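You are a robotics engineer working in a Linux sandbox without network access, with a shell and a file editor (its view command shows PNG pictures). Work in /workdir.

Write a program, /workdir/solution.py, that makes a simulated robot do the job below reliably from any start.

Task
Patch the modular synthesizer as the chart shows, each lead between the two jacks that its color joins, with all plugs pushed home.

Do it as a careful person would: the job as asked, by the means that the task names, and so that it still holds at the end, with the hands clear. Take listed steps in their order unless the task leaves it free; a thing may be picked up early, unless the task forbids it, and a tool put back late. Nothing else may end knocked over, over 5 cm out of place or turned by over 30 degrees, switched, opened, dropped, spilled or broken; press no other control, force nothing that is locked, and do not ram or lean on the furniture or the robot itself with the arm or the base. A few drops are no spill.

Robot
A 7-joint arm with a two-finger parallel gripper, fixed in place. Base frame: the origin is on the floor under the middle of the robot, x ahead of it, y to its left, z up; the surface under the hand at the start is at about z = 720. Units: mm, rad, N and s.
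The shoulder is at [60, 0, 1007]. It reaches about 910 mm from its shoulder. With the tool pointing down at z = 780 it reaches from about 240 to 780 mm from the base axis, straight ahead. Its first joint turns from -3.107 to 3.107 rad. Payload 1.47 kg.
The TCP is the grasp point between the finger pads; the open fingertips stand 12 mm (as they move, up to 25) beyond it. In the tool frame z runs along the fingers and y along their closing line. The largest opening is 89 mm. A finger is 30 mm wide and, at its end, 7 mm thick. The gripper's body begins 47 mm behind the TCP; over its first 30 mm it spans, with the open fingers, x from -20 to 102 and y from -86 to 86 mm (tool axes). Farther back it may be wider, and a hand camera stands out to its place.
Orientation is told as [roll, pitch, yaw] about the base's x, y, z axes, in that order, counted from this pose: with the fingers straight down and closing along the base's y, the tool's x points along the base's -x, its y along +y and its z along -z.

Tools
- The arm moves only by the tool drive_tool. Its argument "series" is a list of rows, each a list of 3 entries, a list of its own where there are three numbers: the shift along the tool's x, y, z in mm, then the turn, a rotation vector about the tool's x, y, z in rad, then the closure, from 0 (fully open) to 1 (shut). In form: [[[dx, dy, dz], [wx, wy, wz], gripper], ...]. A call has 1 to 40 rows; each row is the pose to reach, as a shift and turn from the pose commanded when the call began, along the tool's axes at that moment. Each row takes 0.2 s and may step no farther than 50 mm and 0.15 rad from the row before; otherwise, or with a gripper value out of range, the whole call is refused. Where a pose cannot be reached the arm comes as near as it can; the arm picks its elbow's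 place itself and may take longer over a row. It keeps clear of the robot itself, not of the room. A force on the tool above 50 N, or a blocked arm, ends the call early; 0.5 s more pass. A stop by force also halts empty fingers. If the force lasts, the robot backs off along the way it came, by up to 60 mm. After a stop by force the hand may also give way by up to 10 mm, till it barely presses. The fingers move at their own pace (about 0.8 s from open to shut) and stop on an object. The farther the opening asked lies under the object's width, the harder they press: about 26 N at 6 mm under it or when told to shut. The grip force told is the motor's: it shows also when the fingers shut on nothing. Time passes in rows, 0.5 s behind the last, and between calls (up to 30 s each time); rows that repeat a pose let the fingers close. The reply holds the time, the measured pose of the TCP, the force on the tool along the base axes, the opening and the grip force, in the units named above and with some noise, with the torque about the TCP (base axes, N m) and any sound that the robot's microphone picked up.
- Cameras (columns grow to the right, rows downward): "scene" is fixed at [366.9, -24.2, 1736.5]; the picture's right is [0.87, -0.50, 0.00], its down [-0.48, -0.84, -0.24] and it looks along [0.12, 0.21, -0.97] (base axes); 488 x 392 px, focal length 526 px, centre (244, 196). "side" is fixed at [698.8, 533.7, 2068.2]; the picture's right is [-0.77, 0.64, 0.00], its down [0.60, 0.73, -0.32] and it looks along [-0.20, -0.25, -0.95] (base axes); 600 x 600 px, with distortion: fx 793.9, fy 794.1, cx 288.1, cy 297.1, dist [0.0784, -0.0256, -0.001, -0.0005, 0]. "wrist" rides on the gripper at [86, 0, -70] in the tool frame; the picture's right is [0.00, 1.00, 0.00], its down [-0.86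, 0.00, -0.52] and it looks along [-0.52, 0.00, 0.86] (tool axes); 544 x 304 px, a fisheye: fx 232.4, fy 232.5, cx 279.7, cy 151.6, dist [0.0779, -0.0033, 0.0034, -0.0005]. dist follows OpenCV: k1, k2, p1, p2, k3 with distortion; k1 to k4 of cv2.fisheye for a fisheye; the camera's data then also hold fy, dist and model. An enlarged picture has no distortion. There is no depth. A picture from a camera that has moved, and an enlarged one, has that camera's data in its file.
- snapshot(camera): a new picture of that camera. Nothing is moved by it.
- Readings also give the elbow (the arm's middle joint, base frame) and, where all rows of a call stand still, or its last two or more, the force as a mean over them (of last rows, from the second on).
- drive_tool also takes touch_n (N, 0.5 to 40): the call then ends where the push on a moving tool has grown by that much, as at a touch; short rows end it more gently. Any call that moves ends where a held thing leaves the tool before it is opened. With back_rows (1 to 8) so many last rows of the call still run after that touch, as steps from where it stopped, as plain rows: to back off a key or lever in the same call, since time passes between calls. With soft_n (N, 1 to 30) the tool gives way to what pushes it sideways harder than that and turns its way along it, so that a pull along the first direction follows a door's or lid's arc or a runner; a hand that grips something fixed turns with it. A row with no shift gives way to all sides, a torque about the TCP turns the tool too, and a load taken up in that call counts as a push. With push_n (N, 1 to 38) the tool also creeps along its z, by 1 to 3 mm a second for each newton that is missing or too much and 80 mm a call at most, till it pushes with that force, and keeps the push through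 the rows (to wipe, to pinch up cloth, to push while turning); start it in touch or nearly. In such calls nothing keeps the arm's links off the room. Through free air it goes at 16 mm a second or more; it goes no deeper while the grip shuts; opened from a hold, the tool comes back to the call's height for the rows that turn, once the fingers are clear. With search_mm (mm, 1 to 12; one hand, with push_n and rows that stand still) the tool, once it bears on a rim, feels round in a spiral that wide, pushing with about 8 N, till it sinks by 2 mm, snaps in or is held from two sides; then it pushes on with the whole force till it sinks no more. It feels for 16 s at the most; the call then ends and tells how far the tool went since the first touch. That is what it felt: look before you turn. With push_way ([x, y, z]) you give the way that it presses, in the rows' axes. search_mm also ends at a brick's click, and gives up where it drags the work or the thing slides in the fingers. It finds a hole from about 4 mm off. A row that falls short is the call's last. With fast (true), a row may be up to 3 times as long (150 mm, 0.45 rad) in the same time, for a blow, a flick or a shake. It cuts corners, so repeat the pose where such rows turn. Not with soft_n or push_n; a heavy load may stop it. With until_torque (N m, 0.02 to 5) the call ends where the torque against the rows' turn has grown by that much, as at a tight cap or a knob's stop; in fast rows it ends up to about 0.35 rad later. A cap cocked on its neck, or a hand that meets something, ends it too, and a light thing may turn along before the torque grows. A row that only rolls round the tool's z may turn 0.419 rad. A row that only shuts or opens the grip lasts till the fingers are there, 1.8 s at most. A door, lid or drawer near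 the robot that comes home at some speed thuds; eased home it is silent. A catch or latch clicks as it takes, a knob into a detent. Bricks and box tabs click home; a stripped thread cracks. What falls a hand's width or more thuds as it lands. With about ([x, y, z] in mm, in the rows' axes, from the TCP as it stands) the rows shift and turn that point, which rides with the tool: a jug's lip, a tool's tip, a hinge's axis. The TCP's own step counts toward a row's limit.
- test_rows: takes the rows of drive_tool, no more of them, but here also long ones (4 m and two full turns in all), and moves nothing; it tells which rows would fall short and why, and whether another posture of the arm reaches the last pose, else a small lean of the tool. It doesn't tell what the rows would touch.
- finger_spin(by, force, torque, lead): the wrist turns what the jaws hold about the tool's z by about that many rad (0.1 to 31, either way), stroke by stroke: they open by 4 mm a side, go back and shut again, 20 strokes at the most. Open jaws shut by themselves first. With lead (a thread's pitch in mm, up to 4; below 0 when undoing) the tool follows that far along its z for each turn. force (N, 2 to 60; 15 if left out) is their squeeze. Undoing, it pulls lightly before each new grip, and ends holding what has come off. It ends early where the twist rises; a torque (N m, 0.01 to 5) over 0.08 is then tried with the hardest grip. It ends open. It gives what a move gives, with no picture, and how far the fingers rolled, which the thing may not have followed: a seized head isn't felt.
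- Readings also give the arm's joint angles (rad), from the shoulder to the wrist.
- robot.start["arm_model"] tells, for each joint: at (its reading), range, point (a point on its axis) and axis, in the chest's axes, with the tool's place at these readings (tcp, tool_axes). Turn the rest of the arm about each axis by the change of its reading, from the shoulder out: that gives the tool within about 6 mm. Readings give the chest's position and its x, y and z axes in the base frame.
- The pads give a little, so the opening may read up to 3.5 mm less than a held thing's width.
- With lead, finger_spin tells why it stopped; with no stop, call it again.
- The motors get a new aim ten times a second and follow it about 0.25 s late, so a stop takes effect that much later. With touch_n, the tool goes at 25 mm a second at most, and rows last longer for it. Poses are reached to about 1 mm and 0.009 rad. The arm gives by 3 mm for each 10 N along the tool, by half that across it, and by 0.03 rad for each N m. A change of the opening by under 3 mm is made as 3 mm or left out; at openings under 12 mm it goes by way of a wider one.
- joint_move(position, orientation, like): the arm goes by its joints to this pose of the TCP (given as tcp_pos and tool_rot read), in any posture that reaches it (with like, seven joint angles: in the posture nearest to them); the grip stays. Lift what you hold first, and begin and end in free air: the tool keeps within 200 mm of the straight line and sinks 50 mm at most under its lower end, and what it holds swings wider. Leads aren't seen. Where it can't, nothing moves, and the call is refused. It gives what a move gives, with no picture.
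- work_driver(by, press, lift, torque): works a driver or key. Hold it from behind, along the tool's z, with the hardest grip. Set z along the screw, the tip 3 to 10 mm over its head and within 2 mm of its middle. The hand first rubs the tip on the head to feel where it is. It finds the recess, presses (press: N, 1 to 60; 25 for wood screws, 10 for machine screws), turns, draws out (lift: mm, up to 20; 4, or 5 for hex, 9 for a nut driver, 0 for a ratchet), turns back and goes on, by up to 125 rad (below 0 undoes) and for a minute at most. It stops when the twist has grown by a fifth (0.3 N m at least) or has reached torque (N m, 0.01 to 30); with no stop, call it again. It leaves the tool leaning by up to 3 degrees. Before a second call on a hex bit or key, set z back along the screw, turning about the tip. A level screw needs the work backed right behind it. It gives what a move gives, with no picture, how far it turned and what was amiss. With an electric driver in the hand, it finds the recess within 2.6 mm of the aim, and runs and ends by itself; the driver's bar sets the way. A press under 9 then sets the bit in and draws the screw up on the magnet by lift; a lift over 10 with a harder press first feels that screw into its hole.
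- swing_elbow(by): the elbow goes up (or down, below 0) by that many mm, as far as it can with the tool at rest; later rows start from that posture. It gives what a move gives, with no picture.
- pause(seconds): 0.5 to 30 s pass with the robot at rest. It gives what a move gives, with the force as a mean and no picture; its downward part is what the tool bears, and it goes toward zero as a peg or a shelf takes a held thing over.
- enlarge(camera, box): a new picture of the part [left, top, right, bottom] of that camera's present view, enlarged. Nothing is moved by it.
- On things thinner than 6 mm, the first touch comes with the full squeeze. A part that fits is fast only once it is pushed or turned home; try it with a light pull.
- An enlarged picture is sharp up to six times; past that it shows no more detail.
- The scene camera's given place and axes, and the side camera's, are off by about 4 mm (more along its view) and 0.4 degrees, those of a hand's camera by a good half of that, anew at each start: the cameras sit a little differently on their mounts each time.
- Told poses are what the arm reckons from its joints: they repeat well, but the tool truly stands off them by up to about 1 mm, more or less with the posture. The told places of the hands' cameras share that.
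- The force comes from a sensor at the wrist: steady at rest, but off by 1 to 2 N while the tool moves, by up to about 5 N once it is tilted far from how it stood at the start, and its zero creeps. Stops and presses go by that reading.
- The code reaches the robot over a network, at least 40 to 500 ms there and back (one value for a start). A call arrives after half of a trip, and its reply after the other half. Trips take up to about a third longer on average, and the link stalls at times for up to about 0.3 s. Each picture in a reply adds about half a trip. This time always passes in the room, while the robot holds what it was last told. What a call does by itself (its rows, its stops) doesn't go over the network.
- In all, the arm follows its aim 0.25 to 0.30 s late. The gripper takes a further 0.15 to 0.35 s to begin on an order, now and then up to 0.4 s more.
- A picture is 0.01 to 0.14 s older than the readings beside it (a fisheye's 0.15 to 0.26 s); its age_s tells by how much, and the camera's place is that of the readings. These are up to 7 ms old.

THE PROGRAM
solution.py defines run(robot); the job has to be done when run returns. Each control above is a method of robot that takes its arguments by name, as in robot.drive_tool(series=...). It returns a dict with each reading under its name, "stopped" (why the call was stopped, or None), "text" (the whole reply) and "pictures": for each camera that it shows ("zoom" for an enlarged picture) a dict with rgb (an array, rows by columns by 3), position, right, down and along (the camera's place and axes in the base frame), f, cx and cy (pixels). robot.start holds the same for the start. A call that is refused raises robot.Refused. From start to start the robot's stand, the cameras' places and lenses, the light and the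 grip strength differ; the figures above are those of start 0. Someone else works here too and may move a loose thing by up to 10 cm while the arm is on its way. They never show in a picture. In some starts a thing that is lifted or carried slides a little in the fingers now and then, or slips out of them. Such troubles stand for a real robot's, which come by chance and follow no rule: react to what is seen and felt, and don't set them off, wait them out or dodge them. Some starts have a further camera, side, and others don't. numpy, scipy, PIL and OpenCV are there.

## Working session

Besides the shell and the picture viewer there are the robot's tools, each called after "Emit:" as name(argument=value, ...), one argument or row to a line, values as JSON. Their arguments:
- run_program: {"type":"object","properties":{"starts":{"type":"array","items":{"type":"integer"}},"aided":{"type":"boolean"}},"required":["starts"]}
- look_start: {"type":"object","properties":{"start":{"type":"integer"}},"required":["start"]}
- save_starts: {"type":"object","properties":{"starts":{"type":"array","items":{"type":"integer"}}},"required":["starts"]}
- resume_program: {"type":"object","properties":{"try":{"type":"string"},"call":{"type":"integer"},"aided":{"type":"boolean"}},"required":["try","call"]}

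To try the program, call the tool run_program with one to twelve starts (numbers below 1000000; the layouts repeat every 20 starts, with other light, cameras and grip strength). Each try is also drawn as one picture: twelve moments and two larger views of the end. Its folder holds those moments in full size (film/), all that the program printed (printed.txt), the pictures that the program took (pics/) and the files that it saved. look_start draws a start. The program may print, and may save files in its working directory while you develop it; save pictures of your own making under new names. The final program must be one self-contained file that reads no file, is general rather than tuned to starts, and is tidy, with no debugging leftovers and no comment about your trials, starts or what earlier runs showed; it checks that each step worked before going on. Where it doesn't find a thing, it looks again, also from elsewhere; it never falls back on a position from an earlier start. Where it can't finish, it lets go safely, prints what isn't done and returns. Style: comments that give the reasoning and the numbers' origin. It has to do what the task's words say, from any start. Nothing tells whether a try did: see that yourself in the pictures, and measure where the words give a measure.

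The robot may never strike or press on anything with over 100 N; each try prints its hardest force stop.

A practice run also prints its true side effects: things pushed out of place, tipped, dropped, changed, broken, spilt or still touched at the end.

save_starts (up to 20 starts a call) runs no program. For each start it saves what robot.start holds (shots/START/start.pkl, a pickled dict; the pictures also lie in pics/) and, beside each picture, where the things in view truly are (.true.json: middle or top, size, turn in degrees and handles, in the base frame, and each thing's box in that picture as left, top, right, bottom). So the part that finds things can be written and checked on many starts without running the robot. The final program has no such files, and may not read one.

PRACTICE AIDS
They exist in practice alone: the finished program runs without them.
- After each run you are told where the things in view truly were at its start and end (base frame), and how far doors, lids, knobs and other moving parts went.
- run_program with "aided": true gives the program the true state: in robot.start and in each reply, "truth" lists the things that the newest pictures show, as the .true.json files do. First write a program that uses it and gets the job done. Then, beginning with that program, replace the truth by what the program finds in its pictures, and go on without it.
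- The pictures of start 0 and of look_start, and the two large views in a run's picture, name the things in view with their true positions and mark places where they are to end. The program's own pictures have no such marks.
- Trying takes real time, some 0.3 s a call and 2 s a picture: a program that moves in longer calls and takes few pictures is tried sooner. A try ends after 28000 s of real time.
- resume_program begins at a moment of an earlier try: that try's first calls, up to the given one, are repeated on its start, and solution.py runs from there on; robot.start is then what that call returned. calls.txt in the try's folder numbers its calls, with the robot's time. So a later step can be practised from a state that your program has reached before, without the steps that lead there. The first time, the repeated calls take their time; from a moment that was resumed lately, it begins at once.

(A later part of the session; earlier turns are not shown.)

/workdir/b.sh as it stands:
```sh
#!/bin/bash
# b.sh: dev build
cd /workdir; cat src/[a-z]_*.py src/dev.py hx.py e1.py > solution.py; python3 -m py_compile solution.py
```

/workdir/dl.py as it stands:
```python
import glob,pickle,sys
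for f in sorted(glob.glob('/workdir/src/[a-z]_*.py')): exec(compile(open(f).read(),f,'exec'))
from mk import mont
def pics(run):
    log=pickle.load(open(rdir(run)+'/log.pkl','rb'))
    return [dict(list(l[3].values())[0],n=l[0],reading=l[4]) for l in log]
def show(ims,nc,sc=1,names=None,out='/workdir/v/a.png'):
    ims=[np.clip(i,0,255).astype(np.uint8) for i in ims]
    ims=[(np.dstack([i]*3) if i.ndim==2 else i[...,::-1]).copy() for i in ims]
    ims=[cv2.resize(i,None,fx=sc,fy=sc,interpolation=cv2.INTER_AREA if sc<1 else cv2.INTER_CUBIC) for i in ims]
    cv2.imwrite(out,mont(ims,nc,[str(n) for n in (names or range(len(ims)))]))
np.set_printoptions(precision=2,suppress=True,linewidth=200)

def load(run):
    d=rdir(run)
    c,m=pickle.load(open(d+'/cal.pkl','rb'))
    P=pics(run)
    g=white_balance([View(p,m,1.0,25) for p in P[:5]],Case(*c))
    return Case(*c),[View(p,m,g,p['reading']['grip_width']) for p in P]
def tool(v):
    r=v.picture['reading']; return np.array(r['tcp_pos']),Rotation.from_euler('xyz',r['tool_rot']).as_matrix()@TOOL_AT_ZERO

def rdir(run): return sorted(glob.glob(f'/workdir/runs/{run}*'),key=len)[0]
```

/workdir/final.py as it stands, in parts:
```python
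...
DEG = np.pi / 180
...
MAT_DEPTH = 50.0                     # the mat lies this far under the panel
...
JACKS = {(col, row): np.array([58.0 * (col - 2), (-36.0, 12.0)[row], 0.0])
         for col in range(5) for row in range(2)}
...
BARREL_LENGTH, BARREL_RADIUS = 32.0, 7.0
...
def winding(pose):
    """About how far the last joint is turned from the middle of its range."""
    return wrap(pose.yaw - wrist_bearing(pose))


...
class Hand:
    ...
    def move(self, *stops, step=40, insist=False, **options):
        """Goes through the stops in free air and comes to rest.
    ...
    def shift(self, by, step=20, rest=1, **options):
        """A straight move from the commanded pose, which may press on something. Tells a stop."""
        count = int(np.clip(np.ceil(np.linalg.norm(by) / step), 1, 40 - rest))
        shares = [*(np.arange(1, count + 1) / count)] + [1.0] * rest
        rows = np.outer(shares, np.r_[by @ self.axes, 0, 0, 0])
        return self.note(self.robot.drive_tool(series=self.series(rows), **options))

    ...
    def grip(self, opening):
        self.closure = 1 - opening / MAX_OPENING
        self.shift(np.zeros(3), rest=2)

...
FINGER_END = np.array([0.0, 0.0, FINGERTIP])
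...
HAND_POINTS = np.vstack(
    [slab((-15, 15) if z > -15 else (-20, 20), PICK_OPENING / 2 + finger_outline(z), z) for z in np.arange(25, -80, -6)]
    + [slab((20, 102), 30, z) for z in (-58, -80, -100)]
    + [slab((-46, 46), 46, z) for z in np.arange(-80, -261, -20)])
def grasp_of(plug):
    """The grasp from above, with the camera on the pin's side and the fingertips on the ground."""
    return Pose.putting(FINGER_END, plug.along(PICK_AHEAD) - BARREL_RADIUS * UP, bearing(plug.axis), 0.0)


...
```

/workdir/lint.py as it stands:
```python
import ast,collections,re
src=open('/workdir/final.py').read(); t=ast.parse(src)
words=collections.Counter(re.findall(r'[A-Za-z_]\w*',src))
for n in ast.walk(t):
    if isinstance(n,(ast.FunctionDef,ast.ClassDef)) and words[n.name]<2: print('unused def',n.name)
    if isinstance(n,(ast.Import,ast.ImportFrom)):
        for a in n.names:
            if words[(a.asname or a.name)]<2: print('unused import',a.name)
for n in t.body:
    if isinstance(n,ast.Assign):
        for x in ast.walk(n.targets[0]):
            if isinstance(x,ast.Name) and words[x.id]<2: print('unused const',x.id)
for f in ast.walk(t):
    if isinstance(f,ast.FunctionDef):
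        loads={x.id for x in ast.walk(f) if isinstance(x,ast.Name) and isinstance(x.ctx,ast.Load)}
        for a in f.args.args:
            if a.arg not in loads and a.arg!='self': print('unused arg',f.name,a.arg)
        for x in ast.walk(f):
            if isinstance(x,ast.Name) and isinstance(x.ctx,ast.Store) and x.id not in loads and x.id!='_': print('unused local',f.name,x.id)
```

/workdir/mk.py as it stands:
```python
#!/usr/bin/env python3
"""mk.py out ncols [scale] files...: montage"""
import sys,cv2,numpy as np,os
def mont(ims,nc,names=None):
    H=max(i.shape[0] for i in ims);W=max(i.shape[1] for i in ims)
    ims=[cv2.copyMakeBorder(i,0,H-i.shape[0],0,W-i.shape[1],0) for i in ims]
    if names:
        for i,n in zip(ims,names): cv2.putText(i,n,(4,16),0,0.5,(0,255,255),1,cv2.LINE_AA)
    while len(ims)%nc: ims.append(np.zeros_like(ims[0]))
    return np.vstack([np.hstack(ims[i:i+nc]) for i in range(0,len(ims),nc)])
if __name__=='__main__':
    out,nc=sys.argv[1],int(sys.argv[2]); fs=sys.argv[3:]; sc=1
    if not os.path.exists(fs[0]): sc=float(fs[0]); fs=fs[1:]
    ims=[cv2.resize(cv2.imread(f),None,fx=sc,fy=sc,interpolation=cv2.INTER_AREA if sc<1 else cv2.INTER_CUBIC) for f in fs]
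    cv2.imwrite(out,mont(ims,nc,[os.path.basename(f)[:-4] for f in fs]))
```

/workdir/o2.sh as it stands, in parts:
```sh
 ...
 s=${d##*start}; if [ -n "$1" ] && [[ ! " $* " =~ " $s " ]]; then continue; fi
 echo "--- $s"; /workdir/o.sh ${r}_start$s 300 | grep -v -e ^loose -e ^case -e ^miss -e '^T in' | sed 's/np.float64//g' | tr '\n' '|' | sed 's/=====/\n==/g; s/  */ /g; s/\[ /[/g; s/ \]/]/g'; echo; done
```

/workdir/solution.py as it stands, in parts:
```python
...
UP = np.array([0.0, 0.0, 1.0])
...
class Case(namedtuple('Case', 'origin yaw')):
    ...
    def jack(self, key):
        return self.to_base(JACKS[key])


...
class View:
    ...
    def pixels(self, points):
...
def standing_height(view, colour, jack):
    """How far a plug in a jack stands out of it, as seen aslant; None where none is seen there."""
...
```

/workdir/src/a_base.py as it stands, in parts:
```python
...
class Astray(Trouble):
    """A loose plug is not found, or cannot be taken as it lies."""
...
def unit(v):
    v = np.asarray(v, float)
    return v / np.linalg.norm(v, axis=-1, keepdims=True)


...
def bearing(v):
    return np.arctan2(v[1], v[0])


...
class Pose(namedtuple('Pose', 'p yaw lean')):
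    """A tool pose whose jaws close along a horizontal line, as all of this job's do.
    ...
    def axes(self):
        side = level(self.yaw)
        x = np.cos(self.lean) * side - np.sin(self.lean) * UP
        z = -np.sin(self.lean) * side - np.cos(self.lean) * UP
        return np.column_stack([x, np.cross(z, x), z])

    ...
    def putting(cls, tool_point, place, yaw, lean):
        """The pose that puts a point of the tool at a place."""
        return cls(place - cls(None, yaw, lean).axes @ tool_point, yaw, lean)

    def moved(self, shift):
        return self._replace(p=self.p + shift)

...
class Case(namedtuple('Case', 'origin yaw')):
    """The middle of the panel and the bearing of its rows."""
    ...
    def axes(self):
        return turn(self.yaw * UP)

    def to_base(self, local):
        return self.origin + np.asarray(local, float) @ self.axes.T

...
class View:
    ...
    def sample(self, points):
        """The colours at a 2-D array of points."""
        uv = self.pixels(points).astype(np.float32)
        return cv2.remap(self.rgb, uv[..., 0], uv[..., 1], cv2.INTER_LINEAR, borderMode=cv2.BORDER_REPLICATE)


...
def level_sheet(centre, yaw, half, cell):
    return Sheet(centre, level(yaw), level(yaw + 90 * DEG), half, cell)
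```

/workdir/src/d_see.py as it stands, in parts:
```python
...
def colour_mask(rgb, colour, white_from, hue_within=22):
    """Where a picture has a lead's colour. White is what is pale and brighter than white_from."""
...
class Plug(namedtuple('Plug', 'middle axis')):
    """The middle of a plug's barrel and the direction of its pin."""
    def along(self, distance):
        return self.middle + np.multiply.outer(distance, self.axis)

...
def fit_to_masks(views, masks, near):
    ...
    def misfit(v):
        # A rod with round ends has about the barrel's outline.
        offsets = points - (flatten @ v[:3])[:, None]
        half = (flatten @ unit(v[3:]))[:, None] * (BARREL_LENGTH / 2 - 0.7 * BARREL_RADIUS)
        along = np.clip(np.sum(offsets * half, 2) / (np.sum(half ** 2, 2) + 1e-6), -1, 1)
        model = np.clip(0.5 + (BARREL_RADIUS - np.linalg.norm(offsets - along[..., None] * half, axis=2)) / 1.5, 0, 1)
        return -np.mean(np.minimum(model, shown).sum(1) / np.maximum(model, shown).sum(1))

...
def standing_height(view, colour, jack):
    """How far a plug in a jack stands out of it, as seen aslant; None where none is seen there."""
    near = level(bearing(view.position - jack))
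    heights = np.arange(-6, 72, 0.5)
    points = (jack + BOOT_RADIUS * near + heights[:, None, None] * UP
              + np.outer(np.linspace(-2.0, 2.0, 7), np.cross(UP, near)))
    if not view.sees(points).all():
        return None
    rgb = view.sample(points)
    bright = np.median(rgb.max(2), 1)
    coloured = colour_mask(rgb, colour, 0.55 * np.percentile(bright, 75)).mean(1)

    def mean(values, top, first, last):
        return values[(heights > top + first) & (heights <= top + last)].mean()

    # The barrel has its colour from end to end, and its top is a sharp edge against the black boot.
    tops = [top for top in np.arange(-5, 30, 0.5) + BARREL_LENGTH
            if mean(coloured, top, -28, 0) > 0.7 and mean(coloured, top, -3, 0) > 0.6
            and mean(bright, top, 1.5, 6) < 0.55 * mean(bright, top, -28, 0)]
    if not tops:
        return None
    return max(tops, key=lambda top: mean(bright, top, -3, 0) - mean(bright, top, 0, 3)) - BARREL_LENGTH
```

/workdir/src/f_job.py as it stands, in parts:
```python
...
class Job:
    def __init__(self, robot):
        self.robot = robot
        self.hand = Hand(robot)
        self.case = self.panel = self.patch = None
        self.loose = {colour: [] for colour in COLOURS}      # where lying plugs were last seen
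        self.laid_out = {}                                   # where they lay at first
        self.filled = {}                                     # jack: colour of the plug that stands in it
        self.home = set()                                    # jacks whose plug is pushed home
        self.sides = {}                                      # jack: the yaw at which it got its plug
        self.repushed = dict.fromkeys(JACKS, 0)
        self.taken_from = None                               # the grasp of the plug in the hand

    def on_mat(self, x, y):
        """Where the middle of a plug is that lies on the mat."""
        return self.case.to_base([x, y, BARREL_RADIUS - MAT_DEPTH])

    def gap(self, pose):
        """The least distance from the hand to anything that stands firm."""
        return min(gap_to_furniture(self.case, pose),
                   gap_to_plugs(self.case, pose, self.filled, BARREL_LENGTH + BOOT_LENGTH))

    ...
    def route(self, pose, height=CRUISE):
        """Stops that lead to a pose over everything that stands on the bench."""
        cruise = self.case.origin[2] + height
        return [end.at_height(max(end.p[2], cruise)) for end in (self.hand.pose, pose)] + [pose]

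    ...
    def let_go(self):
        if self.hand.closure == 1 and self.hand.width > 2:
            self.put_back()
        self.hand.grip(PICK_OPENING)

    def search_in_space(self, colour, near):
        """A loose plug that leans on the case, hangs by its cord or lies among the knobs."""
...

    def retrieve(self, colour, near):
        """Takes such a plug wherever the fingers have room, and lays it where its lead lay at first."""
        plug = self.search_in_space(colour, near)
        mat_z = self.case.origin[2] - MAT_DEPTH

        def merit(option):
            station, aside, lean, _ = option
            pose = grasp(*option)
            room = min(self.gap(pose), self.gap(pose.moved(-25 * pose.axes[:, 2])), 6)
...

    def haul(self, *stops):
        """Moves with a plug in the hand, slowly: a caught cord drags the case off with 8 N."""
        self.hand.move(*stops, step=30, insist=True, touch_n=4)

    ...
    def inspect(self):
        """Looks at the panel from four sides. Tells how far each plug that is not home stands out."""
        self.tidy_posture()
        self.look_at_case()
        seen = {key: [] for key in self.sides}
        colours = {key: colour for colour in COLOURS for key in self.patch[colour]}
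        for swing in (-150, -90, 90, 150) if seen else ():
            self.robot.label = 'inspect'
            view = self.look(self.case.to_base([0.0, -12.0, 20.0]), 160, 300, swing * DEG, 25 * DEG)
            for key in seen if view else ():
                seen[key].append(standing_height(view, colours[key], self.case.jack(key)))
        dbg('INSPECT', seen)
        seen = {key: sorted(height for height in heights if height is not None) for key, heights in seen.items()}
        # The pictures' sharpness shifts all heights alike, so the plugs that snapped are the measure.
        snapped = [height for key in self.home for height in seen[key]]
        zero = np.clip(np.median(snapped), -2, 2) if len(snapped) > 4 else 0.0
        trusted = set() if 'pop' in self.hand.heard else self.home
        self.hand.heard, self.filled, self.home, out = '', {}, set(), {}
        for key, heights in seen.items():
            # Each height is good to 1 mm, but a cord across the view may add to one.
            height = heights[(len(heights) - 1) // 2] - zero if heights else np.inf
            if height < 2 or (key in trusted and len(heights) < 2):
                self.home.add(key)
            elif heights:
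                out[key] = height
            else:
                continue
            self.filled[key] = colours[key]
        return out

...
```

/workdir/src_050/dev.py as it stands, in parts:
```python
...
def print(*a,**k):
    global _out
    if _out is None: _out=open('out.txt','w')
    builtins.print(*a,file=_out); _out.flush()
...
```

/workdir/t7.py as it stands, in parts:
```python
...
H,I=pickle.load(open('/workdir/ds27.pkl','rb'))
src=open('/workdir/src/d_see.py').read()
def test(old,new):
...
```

```bash
cd /workdir; cp final_050.py solution.py; for s in $(seq 44 55); do echo "== $s"; grep -E '^(VARIANT|DROPPED|Trying|Not|All|Giving|The |Traceback|\w*Error|GRASP|WIDTH)' runs/056_start$s*/out.txt | grep -v 'held thing left' | cut -c1-110 | uniq -c | head -16; done
```

```text
== 44
      1 VARIANT ('red', 1, 'b', 0.85)
      1 DROPPED at [-149.   43.  201.] 0.0
      1 All ten plugs are home.
== 45
      1 VARIANT ('green', 0, 'a', 0.9)
      1 DROPPED at [-169.  -65.   61.] 0.0
      1 Trying again: the green plug lies too near the case.
      1 GRASP (0, 0, 0, 180) 0.0
      1 WIDTH 0.0
      1 Trying again: the jaws missed the green plug.
      1 GRASP (0, 0, 0, 180) 0.0
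      1 WIDTH 0.0
      1 Trying again: the jaws missed the green plug.
      1 Trying again: the hand is caught in a cord.
      1 GRASP (0, 0, 0, 180) 0.0
      1 WIDTH 0.0
      1 Trying again: the jaws missed the green plug.
      1 GRASP (0, 0, 0, 180) 0.0
      1 WIDTH 0.0
      1 Trying again: the jaws missed the green plug.
== 46
      1 VARIANT ('white', 1, 'b', 0.8)
      1 DROPPED at [ 29. 110. 199.] 0.0
      1 Trying again: the white plug lies too near the case.
      1 All ten plugs are home.
== 47
      1 VARIANT ('yellow', 0, 'c', 0.7)
      1 DROPPED at [ 2.  8. 96.] 0.0
      1 Trying again: the yellow plug does not lie where it seemed to.
      1 GRASP (-40, 0, 0, 180) 7.9
      1 WIDTH 3.1
      1 All ten plugs are home.
== 48
      1 VARIANT ('white', 0, 'b', 0.6)
      1 DROPPED at [-122.  -52.  135.] 0.0
      1 Trying again: the white plug lies too near the case.
      1 GRASP (0, 4, -30, 180) 7.1
      1 WIDTH 14.1
      1 All ten plugs are home.
== 49
      1 VARIANT ('green', 0, 'c', 1.0)
      1 DROPPED at [55.  8. 75.] 0.0
      1 Trying again: the green plug did not go into jack (3, 1).
      3 Trying again: the green plug did not snap into jack (3, 1).
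      1 Trying again: the green plug lies too near the case.
      1 GRASP (-10, 0, 0, 180) 0.0
      1 WIDTH 14.0
      1 All ten plugs are home.
== 50
      1 VARIANT ('blue', 0, 'b', 0.5)
      1 DROPPED at [143. -53. 136.] 0.0
      1 Trying again: the blue plug does not lie where it seemed to.
      1 GRASP (5, 0, 0, 180) 8.7
      1 WIDTH 13.7
      1 All ten plugs are home.
== 51
      1 VARIANT ('yellow', 1, 'b', 0.6)
      1 DROPPED at [ 38. 161. 195.] 0.0
      1 Trying again: the yellow plug does not lie where it seemed to.
     10 Trying again: no loose yellow plug is near the case.
      1 Not done: the yellow plug for jack (0, 0).
== 52
      1 VARIANT ('white', 0, 'c', 1.0)
      1 DROPPED at [ 63. -39.  73.] 0.0
      3 Trying again: the white plug did not snap into jack (3, 0).
      1 Trying again: the white plug lies too near the case.
      1 GRASP (0, 0, 0, 180) 0.6
      1 WIDTH 14.0
      1 All ten plugs are home.
== 53
      1 VARIANT ('blue', 1, 'b', 0.5)
      1 DROPPED at [159. -40. 158.] 0.0
      1 All ten plugs are home.
== 54
      1 VARIANT ('green', 1, 'c', 0.4)
      1 DROPPED at [-91.  33. 138.] 0.0
      1 Trying again: no loose green plug is in sight.
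      1 GRASP (-20, 0, 15, 180) 7.3
      1 WIDTH 7.6
      1 The plug is set down where it is: a move was stopped in row 2: the force on the tool changed by as much as was
      2 Trying again: the white plug lies too near the case.
      1 GRASP (10, 4, -30, 180) 3.6
      1 WIDTH 13.9
      1 All ten plugs are home.
== 55
      1 VARIANT ('red', 0, 'b', 0.8)
      1 DROPPED at [-120.  -27.  135.] 0.0
      1 All ten plugs are home.
```

```bash
cd /workdir; cmp solution.py final_050.py && echo same; grep -E '^(INSPECT|=====|DROPPED|Trying|close)' runs/056_start46/out.txt | tail -12 | sed 's/np.float64//g; s/(\([-0-9.]*\))/\1/g' | cut -c1-400; python3 - <<'EOF'
exec(open('/workdir/dl.py').read())
case,V=load('056_start46')
V=[v for v in V if v.picture['reading']['label']=='inspect']
ims=[];nm=[]
for v in V[:12]:
    pt=case.jack((4,1))+18*UP; u=v.pixels(pt); h=int(v.focal[0]*50/np.linalg.norm(v.position-pt))
    ims.append(cv2.resize(cv2.getRectSubPix(v.rgb,(2*h,2*h),tuple(map(float,u))),(220,220))); nm.append(str(standing_height(v,'white',case.jack((4,1)))))
show(ims,4,names=nm)
EOF
```

```text
same
DROPPED at [ 29. 110. 199.] 0.0
Trying again: a move was stopped: the held thing left the tool.
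INSPECT {(1, 1): [0.5, None, 0.0, None], (0, 1): [0.0, 0.0, None, None], (2, 1): [0.0, -0.5, 0.0, 1.5], (0, 0): [0.5, 0.0, -1.0, 1.0], (3, 1): [0.0, -0.5, 0.0, -0.5], (1, 0): [0.0, -0.5, 0.5, 0.0], (3, 0): [1.0, -0.5, 0.0, 0.0], (4, 1): [None, None, None, None]}
===== white (4, 1)
close [-31.9 142.3 -48.5] -180.0 0.0
Trying again: the white plug lies too near the case.
INSPECT {(1, 1): [0.0, None, -0.5, None], (0, 1): [0.0, 0.0, None, None], (2, 1): [0.0, 0.0, -0.5, 2.0], (0, 0): [0.5, 0.0, None, 1.5], (3, 1): [0.0, 0.0, -0.5, 0.0], (1, 0): [0.0, 0.0, 0.0, 0.5], (3, 0): [0.5, 0.0, -0.5, 0.0], (4, 1): [-5.0, None, None, None]}
===== blue (2, 0)
close [ 212.2 -108.9  -43.5] -90.0 -0.6
===== blue (4, 0)
close [ 251.4 -113.8  -44.4] -38.8 -2.9
INSPECT {(1, 1): [0.0, 1.5, 0.0, None], (0, 1): [0.0, 0.0, None, None], (2, 1): [None, None, 0.0, -0.5], (0, 0): [0.5, 0.0, -1.0, 0.5], (3, 1): [0.0, 0.0, 0.0, None], (1, 0): [0.0, 0.0, 0.0, 0.0], (3, 0): [0.5, 0.0, None, 0.0], (4, 1): [None, None, None, None], (2, 0): [0.5, 0.0, 0.5, 0.0], (4, 0): [-0.5, None, 0.0, -0.5]}
```

View /workdir/v/a.png

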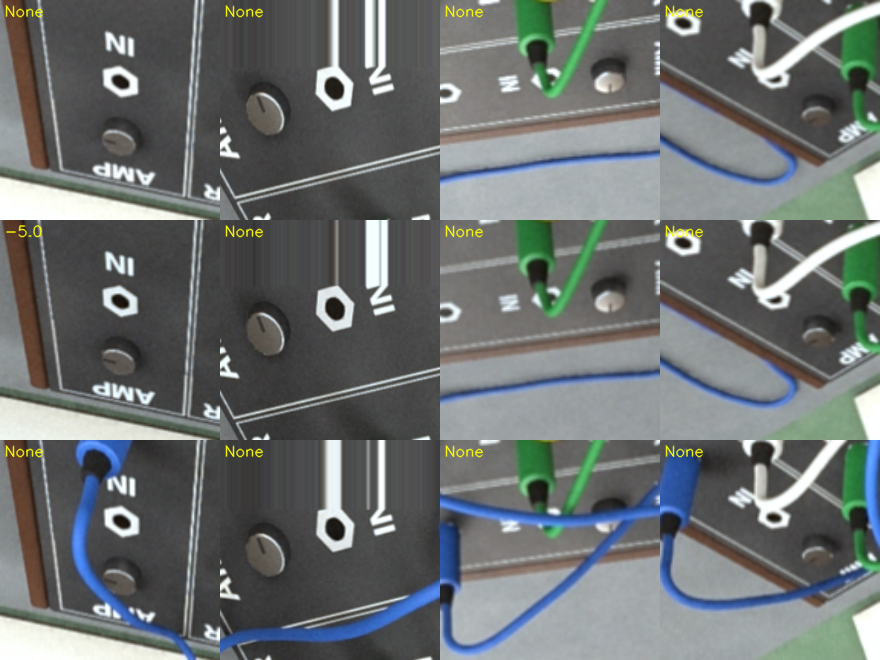

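```bash
cd /workdir; for s in 49 52; do echo "== $s"; grep -A600 '^DROPPED' runs/056_start$s/out.txt | grep -E '^(INSPECT|=====|Trying|close|boot|push|deep|touch|search|seen)' | sed 's/np.float64//g; s/(\([-0-9.]*\))/\1/g; s/^INSPECT.*\((3, [01]): [^]]*]\).*/I \1/' | cut -c1-60 | head -34 | tr '\n' '|'; echo; done; grep -E '^(close|SPACE|T |short)' runs/056_start45/out.txt | sed -n '5,16p' | cut -c1-130; grep -A400 '^DROPPED' runs/056_start51/out.txt | grep -E '^(loose|close|SPACE)' | grep -o '^loose y[^ ]*\|^close.*\|^SPACE.*' | uniq | head -5
```

```text
== 49
Trying again: a move was stopped: the held thing left the to|I (3, 1): [None, None, None, None]|===== green (3, 1)|close [-246.7 -120.6  -44.4] -141.3 -3.4|seen (0.7,13.4) 22.1|seen (0.1,13.6) 23.6|touch [-1.  -0.3 -7.6]|deep [ -1.4  -0.3 -12. ]|deep [ -1.4  -0.2 -12.3]|deep [  0.5  -0.4 -12.4]|deep [  0.2  -0.3 -12.4]|deep [  0.4  -0.6 -12.1]|deep [  0.4  -0.6 -12.2]|deep [ -2.6  -0.3 -12.3]|deep [ -2.9  -0.3 -13. ]|seen (0.0,13.4) 18.9|touch [-0.7  0.3 -5.5]|deep [ -0.9  -0.  -12.9]|deep [ -0.8   0.  -13.1]|deep [  0.8  -0.  -13.6]|deep [  0.7   0.  -13.7]|deep [  1.4  -0.3 -13.8]|deep [  1.3  -0.3 -13.8]|deep [ -1.5   0.1 -13.3]|deep [ -1.5   0.1 -13.3]|Trying again: the green plug did not go into jack (3, 1).|I (3, 1): [None, 20.5, None, None]|boot 0.0|boot 0.0|boot 0.0|boot 0.0|Trying again: the green plug did not snap into jack (3, 1).|I (3, 1): [None, 20.5, None, None]|boot 0.0|
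== 52
Trying again: a move was stopped: the held thing left the to|I (3, 0): [21.5, None, None, None]|boot 0.0|boot 0.0|boot 0.0|boot 0.0|Trying again: the white plug did not snap into jack (3, 0).|I (3, 0): [21.5, None, None, None]|boot 0.0|boot 0.0|boot 0.0|boot 0.0|Trying again: the white plug did not snap into jack (3, 0).|I (3, 0): [21.0, None, None, None]|boot 0.0|boot 0.0|boot 0.0|boot 0.0|Trying again: the white plug did not snap into jack (3, 0).|I (3, 0): [20.5, None, None, None]|===== white (4, 1)|close [ -96.2 -160.8  -43.2] -145.1 -0.0|seen (0.0,13.3) 22.4|seen (1.3,13.0) 25.9|touch [ 0.4  0.4 -1.3]|deep [  2.2  -0.8 -11.8]|deep [  1.2  -0.8 -18.2]|boot 8.1|push 8 9.2 |push 22 -2.9 snap|===== blue (2, 0)|close [ 212.  -109.5  -43.8] -91.4 -1.0|seen (0.5,13.7) 24.3|seen (-0.1,13.5) 23.9|
close [-212.2 -109.5  -43.9] -88.2 -1.0
close [-257.8 -110.   -44.3] -96.2 -1.9
close [-174.   -54.4  -31. ] -129.5 -18.6
SPACE [-160.  -70.    0.] (array([-175.6 ,  -57.29,  -27.63]), array([-0.53, -0.65, -0.54]))
T [-57.1 -36.7   6.2] 1
T [-180.   -62.7  -32.8] 66
short [-0.   0.8 33.3]
close [ -93.7 -114.   -42.5] 179.9 -0.1
close [ -91.6 -165.7  -43.1] -145.3 -0.6
close [ 213.5 -107.7  -43.4] -90.3 -0.6
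close [ 253.4 -113.6  -44.2] -39.1 -2.7
SPACE [-160.  -70.    0.] (array([-176.13,  -56.74,  -27.06]), array([-0.53, -0.63, -0.56]))
loose y(128,143,-51;-179)
SPACE [160.  60.   0.] None
SPACE [ 0. 60.  0.] None
SPACE [160. -70.   0.] None
SPACE [ -0. -70.   0.] None
```

```bash
cd /workdir; python3 - <<'EOF'
def sub(f,a,b):
    s=open(f).read(); assert s.count(a)==1,(a,s.count(a)); open(f,'w').write(s.replace(a,b))
f='src/d_see.py'
sub(f,"/ np.maximum(model, shown).sum(1))","/ (np.maximum(model, shown).sum(1) + 1))")
sub(f,"""    coloured = colour_mask(rgb, colour, 0.55 * np.percentile(bright, 75)).mean(1)
""","""    panel = np.percentile(view.sample(level_sheet(jack, 0.0, (25, 25), 2.0).points).max(2), 35)
    coloured = colour_mask(rgb, colour, max(0.55 * np.percentile(bright, 75), 1.2 * panel)).mean(1)
""")
sub(f,"np.arange(-5, 30, 0.5) + BARREL_LENGTH","np.arange(-3, 30, 0.5) + BARREL_LENGTH")
f='src/f_job.py'
sub(f,"""        # The pictures' sharpness shifts all heights alike""","""        # In a single view, a plug that lies behind an empty jack may seem to stand in it.
        seen = {key: heights if key in self.filled or len(heights) > 1 else [] for key, heights in seen.items()}
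        # The pictures' sharpness shifts all heights alike""")
s=open(f).read()
a=s.index('    def retrieve(self'); b=s.index('    def haul(self')
s=s[:a]+'''    def roomiest_grasp(self, plug):
        """Where the fingers get at a plug best: from its pin to the stiff bit of cord behind its boot."""
        def merit(pose, station, aside):
            gaps = [min(self.gap(pose.moved(-back * pose.axes[:, 2])), 6) for back in (0, 12, 25)]
            sunk = max(self.case.origin[2] - MAT_DEPTH - (pose.p + HAND_POINTS @ pose.axes.T)[:, 2].min(), 0)
            faults = [abs(winding(pose)) > 166 * DEG, *(np.linalg.norm(pose.p - p) < 12 for p in self.missed)]
            # In mm of room; an upright grasp on the barrel's middle is the surest.
            unsure = abs(station) / 10 + abs(aside) / 4 + abs(pose.lean) / (30 * DEG)
            return min(gaps) + np.mean(gaps) / 3 - sunk - unsure - 20 * any(faults)

        options = []
        for station, aside, lean, about in itertools.product(range(-40, 31, 5), (-4, 0, 4), range(-45, 46, 15), (0, 180)):
            pose = Pose.putting(FINGER_END + [0.0, aside, -5.0], plug.along(station),
                                bearing(plug.axis) + about * DEG, lean * DEG)
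            options.append((merit(pose, station, aside), pose))
        for _, pose in sorted(options, key=lambda option: -option[0])[:40]:
            if self.hand.can_reach(*self.route(pose.moved(-50 * pose.axes[:, 2])), pose):
                dbg('GRASP', np.round((plug.middle - pose.p) @ pose.axes), round(pose.lean / DEG), round(self.gap(pose), 1))
                return pose
        raise Astray('a loose plug is out of reach')

    def retrieve(self, colour, near):
        """Takes a plug that lies badly, and lays it on a free place where its lead lay at first."""
        plug = self.search_in_space(colour, near)
        grasp = self.roomiest_grasp(plug)
        clear = grasp.moved(-50 * grasp.axes[:, 2])
        lying = [other.middle for others in self.loose.values() for other in others]
        spot = min(self.laid_out[colour] or [Plug(self.on_mat(0, -170), self.case.axes[:, 0])],
                   key=lambda spot: (any(np.linalg.norm(spot.middle - other) < 35 for other in lying),
                                     np.linalg.norm(spot.middle - self.case.origin)))
        self.taken_from = grasp_of(spot)._replace(yaw=bearing(spot.axis) + grasp.yaw - bearing(plug.axis))
        self.hand.move(*self.route(clear.moved(40 * UP)))
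        self.hand.move(clear, touch_n=4)
        self.hand.shift(grasp.p - self.hand.p, step=2.0, touch_n=3)
        dbg('short', np.round((grasp.p - self.hand.p) @ grasp.axes, 1))
        self.hand.grip(0)
        dbg('WIDTH', self.hand.width)
        if self.hand.width < 2:
            self.missed.append(grasp.p)
            raise Astray(f'the jaws missed the {colour} plug')
        self.let_go()
        self.loose[colour] = [spot]

'''+s[b:]
s=s.replace('''        for station, aside, lean, about in itertools.product(range(-40, 31, 5), (-4, 0, 4), range(-45, 46, 15), (0, 180)):
''','''        stations, leans = range(-40, 31, 5), range(-45, 46, 15)
        for station, aside, lean, about in itertools.product(stations, (-4, 0, 4), leans, (0, 180)):
''')
s=s.replace('''        self.taken_from = None                               # the grasp of the plug in the hand
''','''        self.taken_from = None                               # the grasp of the plug in the hand
        self.missed = []                                     # where the jaws have shut on nothing
''')
open(f,'w').write(s)
EOF
cat > t15.py <<'EOF'
exec(open('/workdir/dl.py').read())
import collections,time
dbg=print
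PATCH={'red':[(0,1),(1,1)],'yellow':[(0,0),(2,1)],'green':[(1,0),(3,1)],'blue':[(2,0),(4,0)],'white':[(3,0),(4,1)]}
col={k:c for c in PATCH for k in PATCH[c]}
cnt=collections.Counter(); vals=[]
for s in range(32,44):
    case,V=load(f'049_start{s}'); V=[v for v in V if v.picture['reading']['label']=='inspect'][-4:]
    for k in JACKS:
        h=[x for x in (standing_height(v,col[k],case.jack(k)) for v in V) if x is not None]
        cnt[(col[k]=='white',len(h))]+=1; vals.append(sorted(h)[(len(h)-1)//2] if h else np.nan)
print(sorted(cnt.items()),np.nanmin(vals),np.nanmax(vals))
for run,k in (('056_start46',(4,1)),('056_start52',(3,0))):
    case,V=load(run); V=[v for v in V if v.picture['reading']['label']=='inspect']
    print(run,[standing_height(v,'white',case.jack(k)) for v in V[:12]])
class H:
    def can_reach(s,*a): return True
    pose=Pose(np.array([400,0,1000.]),0,0)
j=Job.__new__(Job); j.case=Case(np.array([523,382,780.]),-45*DEG); j.hand=H(); j.missed=[]
for m,a,f in (((-175.6,-57.3,-27.6),(-.53,-.65,-.54),[(0,1),(1,1),(0,0),(2,1),(1,0)]),((22.8,45.4,6),(-.35,-.94,-.07),[(0,1),(1,1),(0,0),(2,1),(3,1)]),((-185.7,-5,-27.5),(-.09,-.88,-.47),[(1,1)]),((113.5,-103,-22.6),(.27,-.77,-.58),[(3,0)])):
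    j.filled=dict.fromkeys(f); t=time.time(); j.roomiest_grasp(Plug(j.case.to_base(m),j.case.axes@unit(a)))
print(time.time()-t)
EOF
python3 t15.py; python3 fin.py; python3 lint.py
```

```text
[((False, 1), 2), ((False, 2), 39), ((False, 3), 27), ((False, 4), 28), ((True, 1), 1), ((True, 2), 8), ((True, 3), 10), ((True, 4), 5)] -1.5 1.0
056_start46 [None, None, None, None, None, None, None, None, None, None, None, None]
056_start52 [None, None, None, None, None, None, None, None, None, None, None, None]
GRASP [24.  0. 12.] -15 5.8
GRASP [-38.  -0.  33.] 15 4.8
GRASP [-0. -4. 20.] 30 4.7
GRASP [ 0.  0. 20.] -15 6.7
0.42019104957580566
1560 lines; long: []
```

```bash
cd /workdir; cat > variants.txt <<'EOF'
[('green',0,'a',0.9),('green',0,'a',0.9),('green',0,'c',1.0),('white',0,'c',1.0),('white',1,'b',0.8),('red',1,'b',0.5)]
EOF
rm -rf inj; mkdir inj; ./b.sh; cp -r src src_057
```

```text
(no output)
```

Emit:
run_program(
  starts=[45,46,49,51,52,53],
  aided=true,
)

```text
start 45: the program ran to its end; ended at 1391 s after 618 calls; force stops 0; side effects: none; picture: runs/057_start45/film.png
truly, at the start (base frame, mm): red patch lead middle [303.0, 628.0, 732.0]; red patch plug middle [190.0, 547.0, 737.0], turned -45.0 degrees; red patch plug middle [222.0, 515.0, 737.0], turned -45.0 degrees; yellow patch lead middle [770.0, 161.0, 732.0]; yellow patch plug middle [657.0, 80.0, 737.0], turned -45.0 degrees; yellow patch plug middle [688.0, 48.0, 737.0], turned -45.0 degrees; green patch lead middle [370.0, 561.0, 732.0]; green patch plug middle [257.0, 480.0, 737.0], turned -45.0 degrees; green patch plug middle [289.0, 448.0, 737.0], turned -45.0 degrees; blue patch lead middle [702.0, 228.0, 732.0]; blue patch plug middle [589.0, 147.0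, 737.0], turned -45.0 degrees; blue patch plug middle [621.0, 116.0, 737.0], turned -45.0 degrees; white patch lead middle [451.0, 262.0, 732.0]; white patch plug middle [338.0, 343.0, 737.0], turned -145.0 degrees; white patch plug middle [370.0, 375.0, 737.0], turned 62.0 degrees; modular synthesizer case middle [523.0, 382.0, 759.0], turned -45.0 degrees
truly, at the end (base frame, mm): red patch lead middle [476.0, 441.0, 804.0]; red patch plug middle [450.0, 473.0, 786.0], turned 80.0 degrees; red patch plug middle [491.0, 432.0, 786.0], turned -57.0 degrees; yellow patch lead middle [500.0, 472.0, 805.0]; yellow patch plug middle [532.0, 391.0, 786.0], turned -20.0 degrees; yellow patch plug middle [416.0, 439.0, 786.0], turned 19.0 degrees; green patch lead middle [529.0, 453.0, 810.0]; green patch plug middle [457.0, 398.0, 786.0], turned -59.0 degrees; green patch plug middle [573.0, 350.0, 786.0], turned -77.0 degrees; blue patch lead middle [592.0, 306.0, 832.0]; blue patch plug middle [498.0, 357.0, 786.0], turned -43.0 degrees; blue patch plug middle [581.0, 275.0, 786.0], turned 1.0 degrees; white patch lead middle [547.0, 386.0, 826.0]; white patch plug middle [614.0, 309.0, 786.0], turned -178.0 degrees; white patch plug middle [539.0, 316.0, 786.0], turned 111.0 degrees; modular synthesizer case middle [524.0, 382.0, 759.0], turned -45.0 degrees

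start 46: the program ran to its end; ended at 1567 s after 714 calls; force stops 0; side effects: none; picture: runs/057_start46/film.png
truly, at the start (base frame, mm): red patch lead middle [268.0, 522.0, 732.0]; red patch plug middle [155.0, 441.0, 737.0], turned -45.0 degrees; red patch plug middle [186.0, 409.0, 737.0], turned -45.0 degrees; yellow patch lead middle [734.0, 55.0, 732.0]; yellow patch plug middle [621.0, -26.0, 737.0], turned -45.0 degrees; yellow patch plug middle [653.0, -58.0, 737.0], turned -45.0 degrees; green patch lead middle [335.0, 455.0, 732.0]; green patch plug middle [222.0, 374.0, 737.0], turned -45.0 degrees; green patch plug middle [254.0, 342.0, 737.0], turned -45.0 degrees; blue patch lead middle [667.0, 122.0, 732.0]; blue patch plug middle [554.0, 41.0, 737.0], turned -45.0 degrees; blue patch plug middle [586.0, 10.0, 737.0], turned -45.0 degrees; white patch lead middle [415.0, 156.0, 732.0]; white patch plug middle [302.0, 237.0, 737.0], turned -145.0 degrees; white patch plug middle [334.0, 269.0, 737.0], turned 62.0 degrees; modular synthesizer case middle [488.0, 276.0, 759.0], turned -45.0 degrees
truly, at the end (base frame, mm): red patch lead middle [450.0, 405.0, 797.0]; red patch plug middle [415.0, 366.0, 786.0], turned -132.0 degrees; red patch plug middle [456.0, 325.0, 786.0], turned -73.0 degrees; yellow patch lead middle [467.0, 366.0, 813.0]; yellow patch plug middle [497.0, 284.0, 786.0], turned -29.0 degrees; yellow patch plug middle [381.0, 332.0, 786.0], turned 21.0 degrees; green patch lead middle [511.0, 318.0, 825.0]; green patch plug middle [422.0, 291.0, 786.0], turned -95.0 degrees; green patch plug middle [538.0, 243.0, 786.0], turned -129.0 degrees; blue patch lead middle [550.0, 200.0, 834.0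]; blue patch plug middle [463.0, 250.0, 786.0], turned -52.0 degrees; blue patch plug middle [545.0, 168.0, 786.0], turned 1.0 degrees; white patch lead middle [516.0, 282.0, 821.0]; white patch plug middle [579.0, 202.0, 786.0], turned 165.0 degrees; white patch plug middle [504.0, 209.0, 786.0], turned 93.0 degrees; modular synthesizer case middle [489.0, 276.0, 759.0], turned -45.0 degrees

start 49: the program ran to its end; ended at 1396 s after 642 calls; force stops 0; side effects: none; picture: runs/057_start49/film.png
truly, at the start (base frame, mm): red patch lead middle [232.0, 557.0, 732.0]; red patch plug middle [119.0, 476.0, 737.0], turned -45.0 degrees; red patch plug middle [151.0, 444.0, 737.0], turned -45.0 degrees; yellow patch lead middle [699.0, 91.0, 732.0]; yellow patch plug middle [586.0, 9.0, 737.0], turned -45.0 degrees; yellow patch plug middle [618.0, -22.0, 737.0], turned -45.0 degrees; green patch lead middle [300.0, 490.0, 732.0]; green patch plug middle [186.0, 409.0, 737.0], turned -45.0 degrees; green patch plug middle [218.0, 377.0, 737.0], turned -45.0 degrees; blue patch lead middle [631.0, 158.0, 732.0]; blue patch plug middle [519.0, 77.0, 737.0], turned -45.0 degrees; blue patch plug middle [550.0, 45.0, 737.0], turned -45.0 degrees; white patch lead middle [380.0, 191.0, 732.0]; white patch plug middle [267.0, 273.0, 737.0], turned -145.0 degrees; white patch plug middle [299.0, 304.0, 737.0], turned 62.0 degrees; modular synthesizer case middle [453.0, 311.0, 759.0], turned -45.0 degrees
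truly, at the end (base frame, mm): red patch lead middle [404.0, 453.0, 805.0]; red patch plug middle [379.0, 402.0, 786.0], turned -121.0 degrees; red patch plug middle [420.0, 361.0, 787.0], turned -76.0 degrees; yellow patch lead middle [434.0, 408.0, 823.0]; yellow patch plug middle [461.0, 320.0, 786.0], turned -19.0 degrees; yellow patch plug middle [345.0, 368.0, 786.0], turned 20.0 degrees; green patch lead middle [468.0, 318.0, 828.0]; green patch plug middle [386.0, 327.0, 786.0], turned -93.0 degrees; green patch plug middle [503.0, 279.0, 786.0], turned -39.0 degrees; blue patch lead middle [526.0, 283.0, 835.0]; blue patch plug middle [427.0, 286.0, 786.0], turned -29.0 degrees; blue patch plug middle [509.0, 204.0, 786.0], turned 1.0 degrees; white patch lead middle [496.0, 323.0, 838.0]; white patch plug middle [543.0, 238.0, 786.0], turned 164.0 degrees; white patch plug middle [469.0, 245.0, 786.0], turned 93.0 degrees; modular synthesizer case middle [453.0, 311.0, 759.0], turned -45.0 degrees

start 51: the program ran to its end; ended at 2639 s after 1397 calls; force stops 0; side effects: none; picture: runs/057_start51/film.png
truly, at the start (base frame, mm): red patch lead middle [303.0, 628.0, 732.0]; red patch plug middle [190.0, 547.0, 737.0], turned -45.0 degrees; red patch plug middle [222.0, 515.0, 737.0], turned -45.0 degrees; yellow patch lead middle [770.0, 161.0, 732.0]; yellow patch plug middle [657.0, 80.0, 737.0], turned -45.0 degrees; yellow patch plug middle [688.0, 48.0, 737.0], turned -45.0 degrees; green patch lead middle [370.0, 561.0, 732.0]; green patch plug middle [257.0, 480.0, 737.0], turned -45.0 degrees; green patch plug middle [289.0, 448.0, 737.0], turned -45.0 degrees; blue patch lead middle [702.0, 228.0, 732.0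]; blue patch plug middle [589.0, 147.0, 737.0], turned -45.0 degrees; blue patch plug middle [621.0, 116.0, 737.0], turned -45.0 degrees; white patch lead middle [451.0, 262.0, 732.0]; white patch plug middle [338.0, 343.0, 737.0], turned -145.0 degrees; white patch plug middle [370.0, 375.0, 737.0], turned 62.0 degrees
truly, at the end (base frame, mm): red patch lead middle [491.0, 510.0, 793.0]; red patch plug middle [450.0, 473.0, 786.0], turned -124.0 degrees; red patch plug middle [491.0, 432.0, 786.0], turned -72.0 degrees; yellow patch lead middle [500.0, 475.0, 811.0]; yellow patch plug middle [532.0, 390.0, 786.0], turned -20.0 degrees; yellow patch plug middle [416.0, 439.0, 786.0], turned 18.0 degrees; green patch lead middle [553.0, 439.0, 796.0]; green patch plug middle [573.0, 349.0, 786.0], turned -87.0 degrees; green patch plug middle [562.0, 382.0, 787.0], turned -87.0 degrees; blue patch lead middle [602.0, 348.0, 821.0]; blue patch plug middle [498.0, 357.0, 786.0], turned -24.0 degrees; blue patch plug middle [580.0, 274.0, 786.0], turned 1.0 degrees; white patch lead middle [554.0, 388.0, 820.0]; white patch plug middle [614.0, 308.0, 786.0], turned -177.0 degrees; white patch plug middle [539.0, 315.0, 786.0], turned 111.0 degrees; modular synthesizer case middle [524.0, 382.0, 759.0], turned -45.0 degrees

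start 52: the program ran to its end; ended at 3592 s after 1639 calls; force stops 1, the hardest at 50 N; side effects: none; picture: runs/057_start52/film.png
truly, at the start (base frame, mm): red patch lead middle [303.0, 699.0, 732.0]; red patch plug middle [190.0, 618.0, 737.0], turned -45.0 degrees; red patch plug middle [222.0, 586.0, 737.0], turned -45.0 degrees; yellow patch lead middle [770.0, 232.0, 732.0]; yellow patch plug middle [657.0, 151.0, 737.0], turned -45.0 degrees; yellow patch plug middle [688.0, 119.0, 737.0], turned -45.0 degrees; green patch lead middle [370.0, 632.0, 732.0]; green patch plug middle [257.0, 551.0, 737.0], turned -45.0 degrees; green patch plug middle [289.0, 519.0, 737.0], turned -45.0 degrees; blue patch lead middle [702.0, 299.0, 732.0]; blue patch plug middle [589.0, 218.0, 737.0], turned -45.0 degrees; blue patch plug middle [621.0, 186.0, 737.0], turned -45.0 degrees; white patch lead middle [451.0, 333.0, 732.0]; white patch plug middle [338.0, 414.0, 737.0], turned -145.0 degrees; white patch plug middle [370.0, 446.0, 737.0], turned 62.0 degrees
truly, at the end (base frame, mm): red patch lead middle [484.0, 585.0, 795.0]; red patch plug middle [450.0, 543.0, 786.0], turned -123.0 degrees; red patch plug middle [491.0, 502.0, 786.0], turned -65.0 degrees; yellow patch lead middle [495.0, 549.0, 824.0]; yellow patch plug middle [532.0, 461.0, 786.0], turned -11.0 degrees; yellow patch plug middle [416.0, 509.0, 786.0], turned 25.0 degrees; green patch lead middle [519.0, 524.0, 835.0]; green patch plug middle [457.0, 468.0, 786.0], turned -51.0 degrees; green patch plug middle [573.0, 420.0, 786.0], turned -58.0 degrees; blue patch lead middle [599.0, 416.0, 817.0]; blue patch plug middle [498.0, 427.0, 786.0], turned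 -15.0 degrees; blue patch plug middle [580.0, 345.0, 786.0], turned -7.0 degrees; white patch lead middle [599.0, 366.0, 800.0]; white patch plug middle [539.0, 386.0, 786.0], turned 125.0 degrees; white patch plug middle [574.0, 399.0, 787.0], turned -54.0 degrees; modular synthesizer case middle [524.0, 453.0, 759.0], turned -45.0 degrees

start 53: the program ran to its end; ended at 3321 s after 1752 calls; force stops 0; side effects: none; picture: runs/057_start53/film.png
truly, at the start (base frame, mm): red patch lead middle [232.0, 557.0, 732.0]; red patch plug middle [119.0, 476.0, 737.0], turned -45.0 degrees; red patch plug middle [151.0, 444.0, 737.0], turned -45.0 degrees; yellow patch lead middle [699.0, 91.0, 732.0]; yellow patch plug middle [586.0, 9.0, 737.0], turned -45.0 degrees; yellow patch plug middle [618.0, -22.0, 737.0], turned -45.0 degrees; green patch lead middle [300.0, 490.0, 732.0]; green patch plug middle [186.0, 409.0, 737.0], turned -45.0 degrees; green patch plug middle [218.0, 377.0, 737.0], turned -45.0 degrees; blue patch lead middle [631.0, 158.0, 732.0]; blue patch plug middle [519.0, 77.0, 737.0], turned -45.0 degrees; blue patch plug middle [550.0, 45.0, 737.0], turned -45.0 degrees; white patch lead middle [380.0, 191.0, 732.0]; white patch plug middle [267.0, 273.0, 737.0], turned -145.0 degrees; white patch plug middle [299.0, 304.0, 737.0], turned 62.0 degrees
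truly, at the end (base frame, mm): red patch lead middle [413.0, 443.0, 795.0]; red patch plug middle [379.0, 402.0, 786.0], turned -123.0 degrees; red patch plug middle [420.0, 361.0, 786.0], turned -75.0 degrees; yellow patch lead middle [436.0, 403.0, 814.0]; yellow patch plug middle [461.0, 320.0, 786.0], turned -38.0 degrees; yellow patch plug middle [346.0, 368.0, 786.0], turned 20.0 degrees; green patch lead middle [454.0, 385.0, 819.0]; green patch plug middle [386.0, 327.0, 786.0], turned -40.0 degrees; green patch plug middle [502.0, 279.0, 786.0], turned -84.0 degrees; blue patch lead middle [528.0, 285.0, 822.0]; blue patch plug middle [428.0, 286.0, 786.0], turned -43.0 degrees; blue patch plug middle [509.0, 204.0, 786.0], turned -17.0 degrees; white patch lead middle [477.0, 357.0, 806.0]; white patch plug middle [525.0, 440.0, 731.0], turned -135.0 degrees; white patch plug middle [468.0, 245.0, 786.0], turned 97.0 degrees; modular synthesizer case middle [453.0, 311.0, 759.0], turned -45.0 degrees
```

```bash
cd /workdir; cp final_050.py solution.py; for s in 45 46 49 51 52 53; do echo "== $s"; grep -E '^(VARIANT|DROPPED|Trying|Not|All|Giving|The |Traceback|\w*Error|GRASP|WIDTH)' runs/057_start$s*/out.txt | grep -v 'held thing left' | cut -c1-110 | uniq -c | (head -12; echo ...; tail -1); done
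```

```text
== 45
      1 VARIANT ('red', 1, 'b', 0.5)
      1 DROPPED at [-172.  -14.  167.] 0.0
      1 Trying again: the white plug did not snap into jack (3, 0).
      1 All ten plugs are home.
...
== 46
      1 VARIANT ('green', 0, 'a', 0.9)
      1 DROPPED at [-170.  -65.   61.] 0.0
      1 Trying again: the green plug lies too near the case.
      1 GRASP [ 0.  0. 20.] 0 0.0
      1 WIDTH 0.0
      1 Trying again: the jaws missed the green plug.
      1 GRASP [-15.  -0.  23.] 0 0.0
      1 WIDTH 0.0
      1 Trying again: the jaws missed the green plug.
      1 GRASP [30. -0. 22.] -15 5.2
      1 WIDTH 6.3
      1 All ten plugs are home.
...
== 49
      1 VARIANT ('green', 0, 'a', 0.9)
      1 DROPPED at [-170.  -66.   61.] 0.0
      1 Trying again: the green plug lies too near the case.
      1 GRASP [-25.  -0.  19.] 0 6.1
      1 WIDTH 13.7
      1 All ten plugs are home.
...
== 51
      1 VARIANT ('green', 0, 'c', 1.0)
      1 DROPPED at [55.  8. 72.] 0.0
      1 Trying again: the green plug does not lie where it seemed to.
      1 GRASP [ 0.  0. 20.] 0 0.0
      1 WIDTH 0.0
      1 Trying again: the jaws missed the green plug.
      1 GRASP [ 0. -0. 20.] -30 0.0
      1 WIDTH 0.0
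      1 Trying again: the jaws missed the green plug.
      1 GRASP [18. -0. 28.] -15 0.0
      1 WIDTH 0.0
      1 Trying again: the jaws missed the green plug.
...
== 52
      1 VARIANT ('white', 0, 'c', 1.0)
      1 DROPPED at [ 63. -39.  74.] 0.0
      1 Trying again: the white plug lies too near the case.
      1 GRASP [-0.  4. 20.] 0 0.4
      1 WIDTH 3.2
      1 The plug is set down where it is: a move was stopped in row 1: the force on the tool changed by as much as was
      1 Trying again: the white plug does not lie where it seemed to.
      9 Trying again: no loose white plug is near the case.
      1 Not done: the white plug for jack (4, 1).
...
== 53
      1 VARIANT ('white', 1, 'b', 0.8)
      1 DROPPED at [ 29. 110. 200.] 0.0
      1 Trying again: the white plug lies too near the case.
     10 Trying again: no loose white plug is near the case.
      1 Not done: the white plug for jack (4, 1).
...
```

```bash
cd /workdir; tail -1 runs/057_start51/out.txt | cut -c1-120; grep -E '^(Not|All)' runs/057_start51/out.txt; grep -n -B5 -A1 -iE 'above 50|50 N|force limit|stopped.*(force of|too)' runs/057_start52/out.txt | cut -c1-210 | head -14; echo; grep -B26 'white plug did not snap' runs/057_start45/out.txt | grep -E '^(seen|touch|deep|boot|push|WIPE|yaw|search)' | tr '\n' '|'; grep -A75 'white plug did not snap' runs/057_start45/out.txt | grep -E '^(boot|push|INSPECT)' | sed 's/np.float64//g; s/(\([-0-9.]*\))/\1/g; s/^INSPECT.*\((3, 0): [^]]*]\).*/I \1/' | tr '\n' '|'
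```

```text
Not done: the green plug for jack (1, 0).
Not done: the green plug for jack (1, 0).
52-   #45 drive n=11  t=83.2 p=[-308.  -101.2   28.1] F=[-0.1 -0.3  0.3] w=24.8 q=[ 0.9  0.8  0.5  1.5 -0.4  1.  -2.4]  
53-   #46 enlarge pic12 close_look
54-close [-308.1 -107.6  -43.9] -90.0 -1.2
55-   #47 drive n=6 {'touch_n': 8} t=87.0 p=[-308.7 -120.4  -17.4] F=[ 0.  -0.3  0.3] w=24.8 q=[ 0.9  0.8  0.5  1.6 -0.5  0.8 -2.3]  
56-   #48 drive n=2  t=88.3 p=[-307.9 -121.5  -18.2] F=[-0.1 -0.1  0.2] w=24.8 q=[ 0.9  0.8  0.5  1.6 -0.5  0.9 -2.3]  
57:   #49 shift n=12 {'touch_n': 2.5} t=91.1 p=[-308.1 -120.7  -25.4] F=[ 0.2 -0.5  0.4] w=24.4 q=[ 0.9  0.8  0.5  1.6 -0.5  0.9 -2.3]  stopped in row 10: the force on the tool changed by as much as was ask
58-ground -0.4
--
78-   #64 enlarge pic15 look_at_held
79-seen (-0.5,13.5) 26.5
80-   #65 drive n=3 {'touch_n': 8} t=137.3 p=[-59.4   6.4  56.5] F=[-0.2 -0.1 -0.6] w=13.6 q=[ 0.6  0.6  0.3  1.8 -0.7  0.4 -2.3]  
81-   #66 drive n=2  t=138.6 p=[-58.2   5.1  55.5] F=[ 0.2 -0.1 -0.6] w=13.6 q=[ 0.6  0.6  0.3  1.8 -0.7  0.4 -2.3]  
82-   #67 drive n=2  t=139.9 p=[-59.4   5.5  55.6] F=[ 0.1 -0.1 -0.3] w=13.6 q=[ 0.6  0.6  0.3  1.8 -0.7  0.4 -2.3]  
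83:   #68 shift n=22 {'touch_n': 3} t=145.5 p=[-59.5   6.2  35.5] F=[0.5 0.3 0.6] w=13.6 q=[ 0.6  0.6  0.3  1.8 -0.7  0.3 -2.3]  stopped in row 22: the force on the tool changed by as much as was ask

boot 6.5|push 8 3.5 |push 22 2.4 |push 30 1.7 |push 38 -1.2 |I (3, 0): [-0.5, 1.5, None, -0.5]|
```

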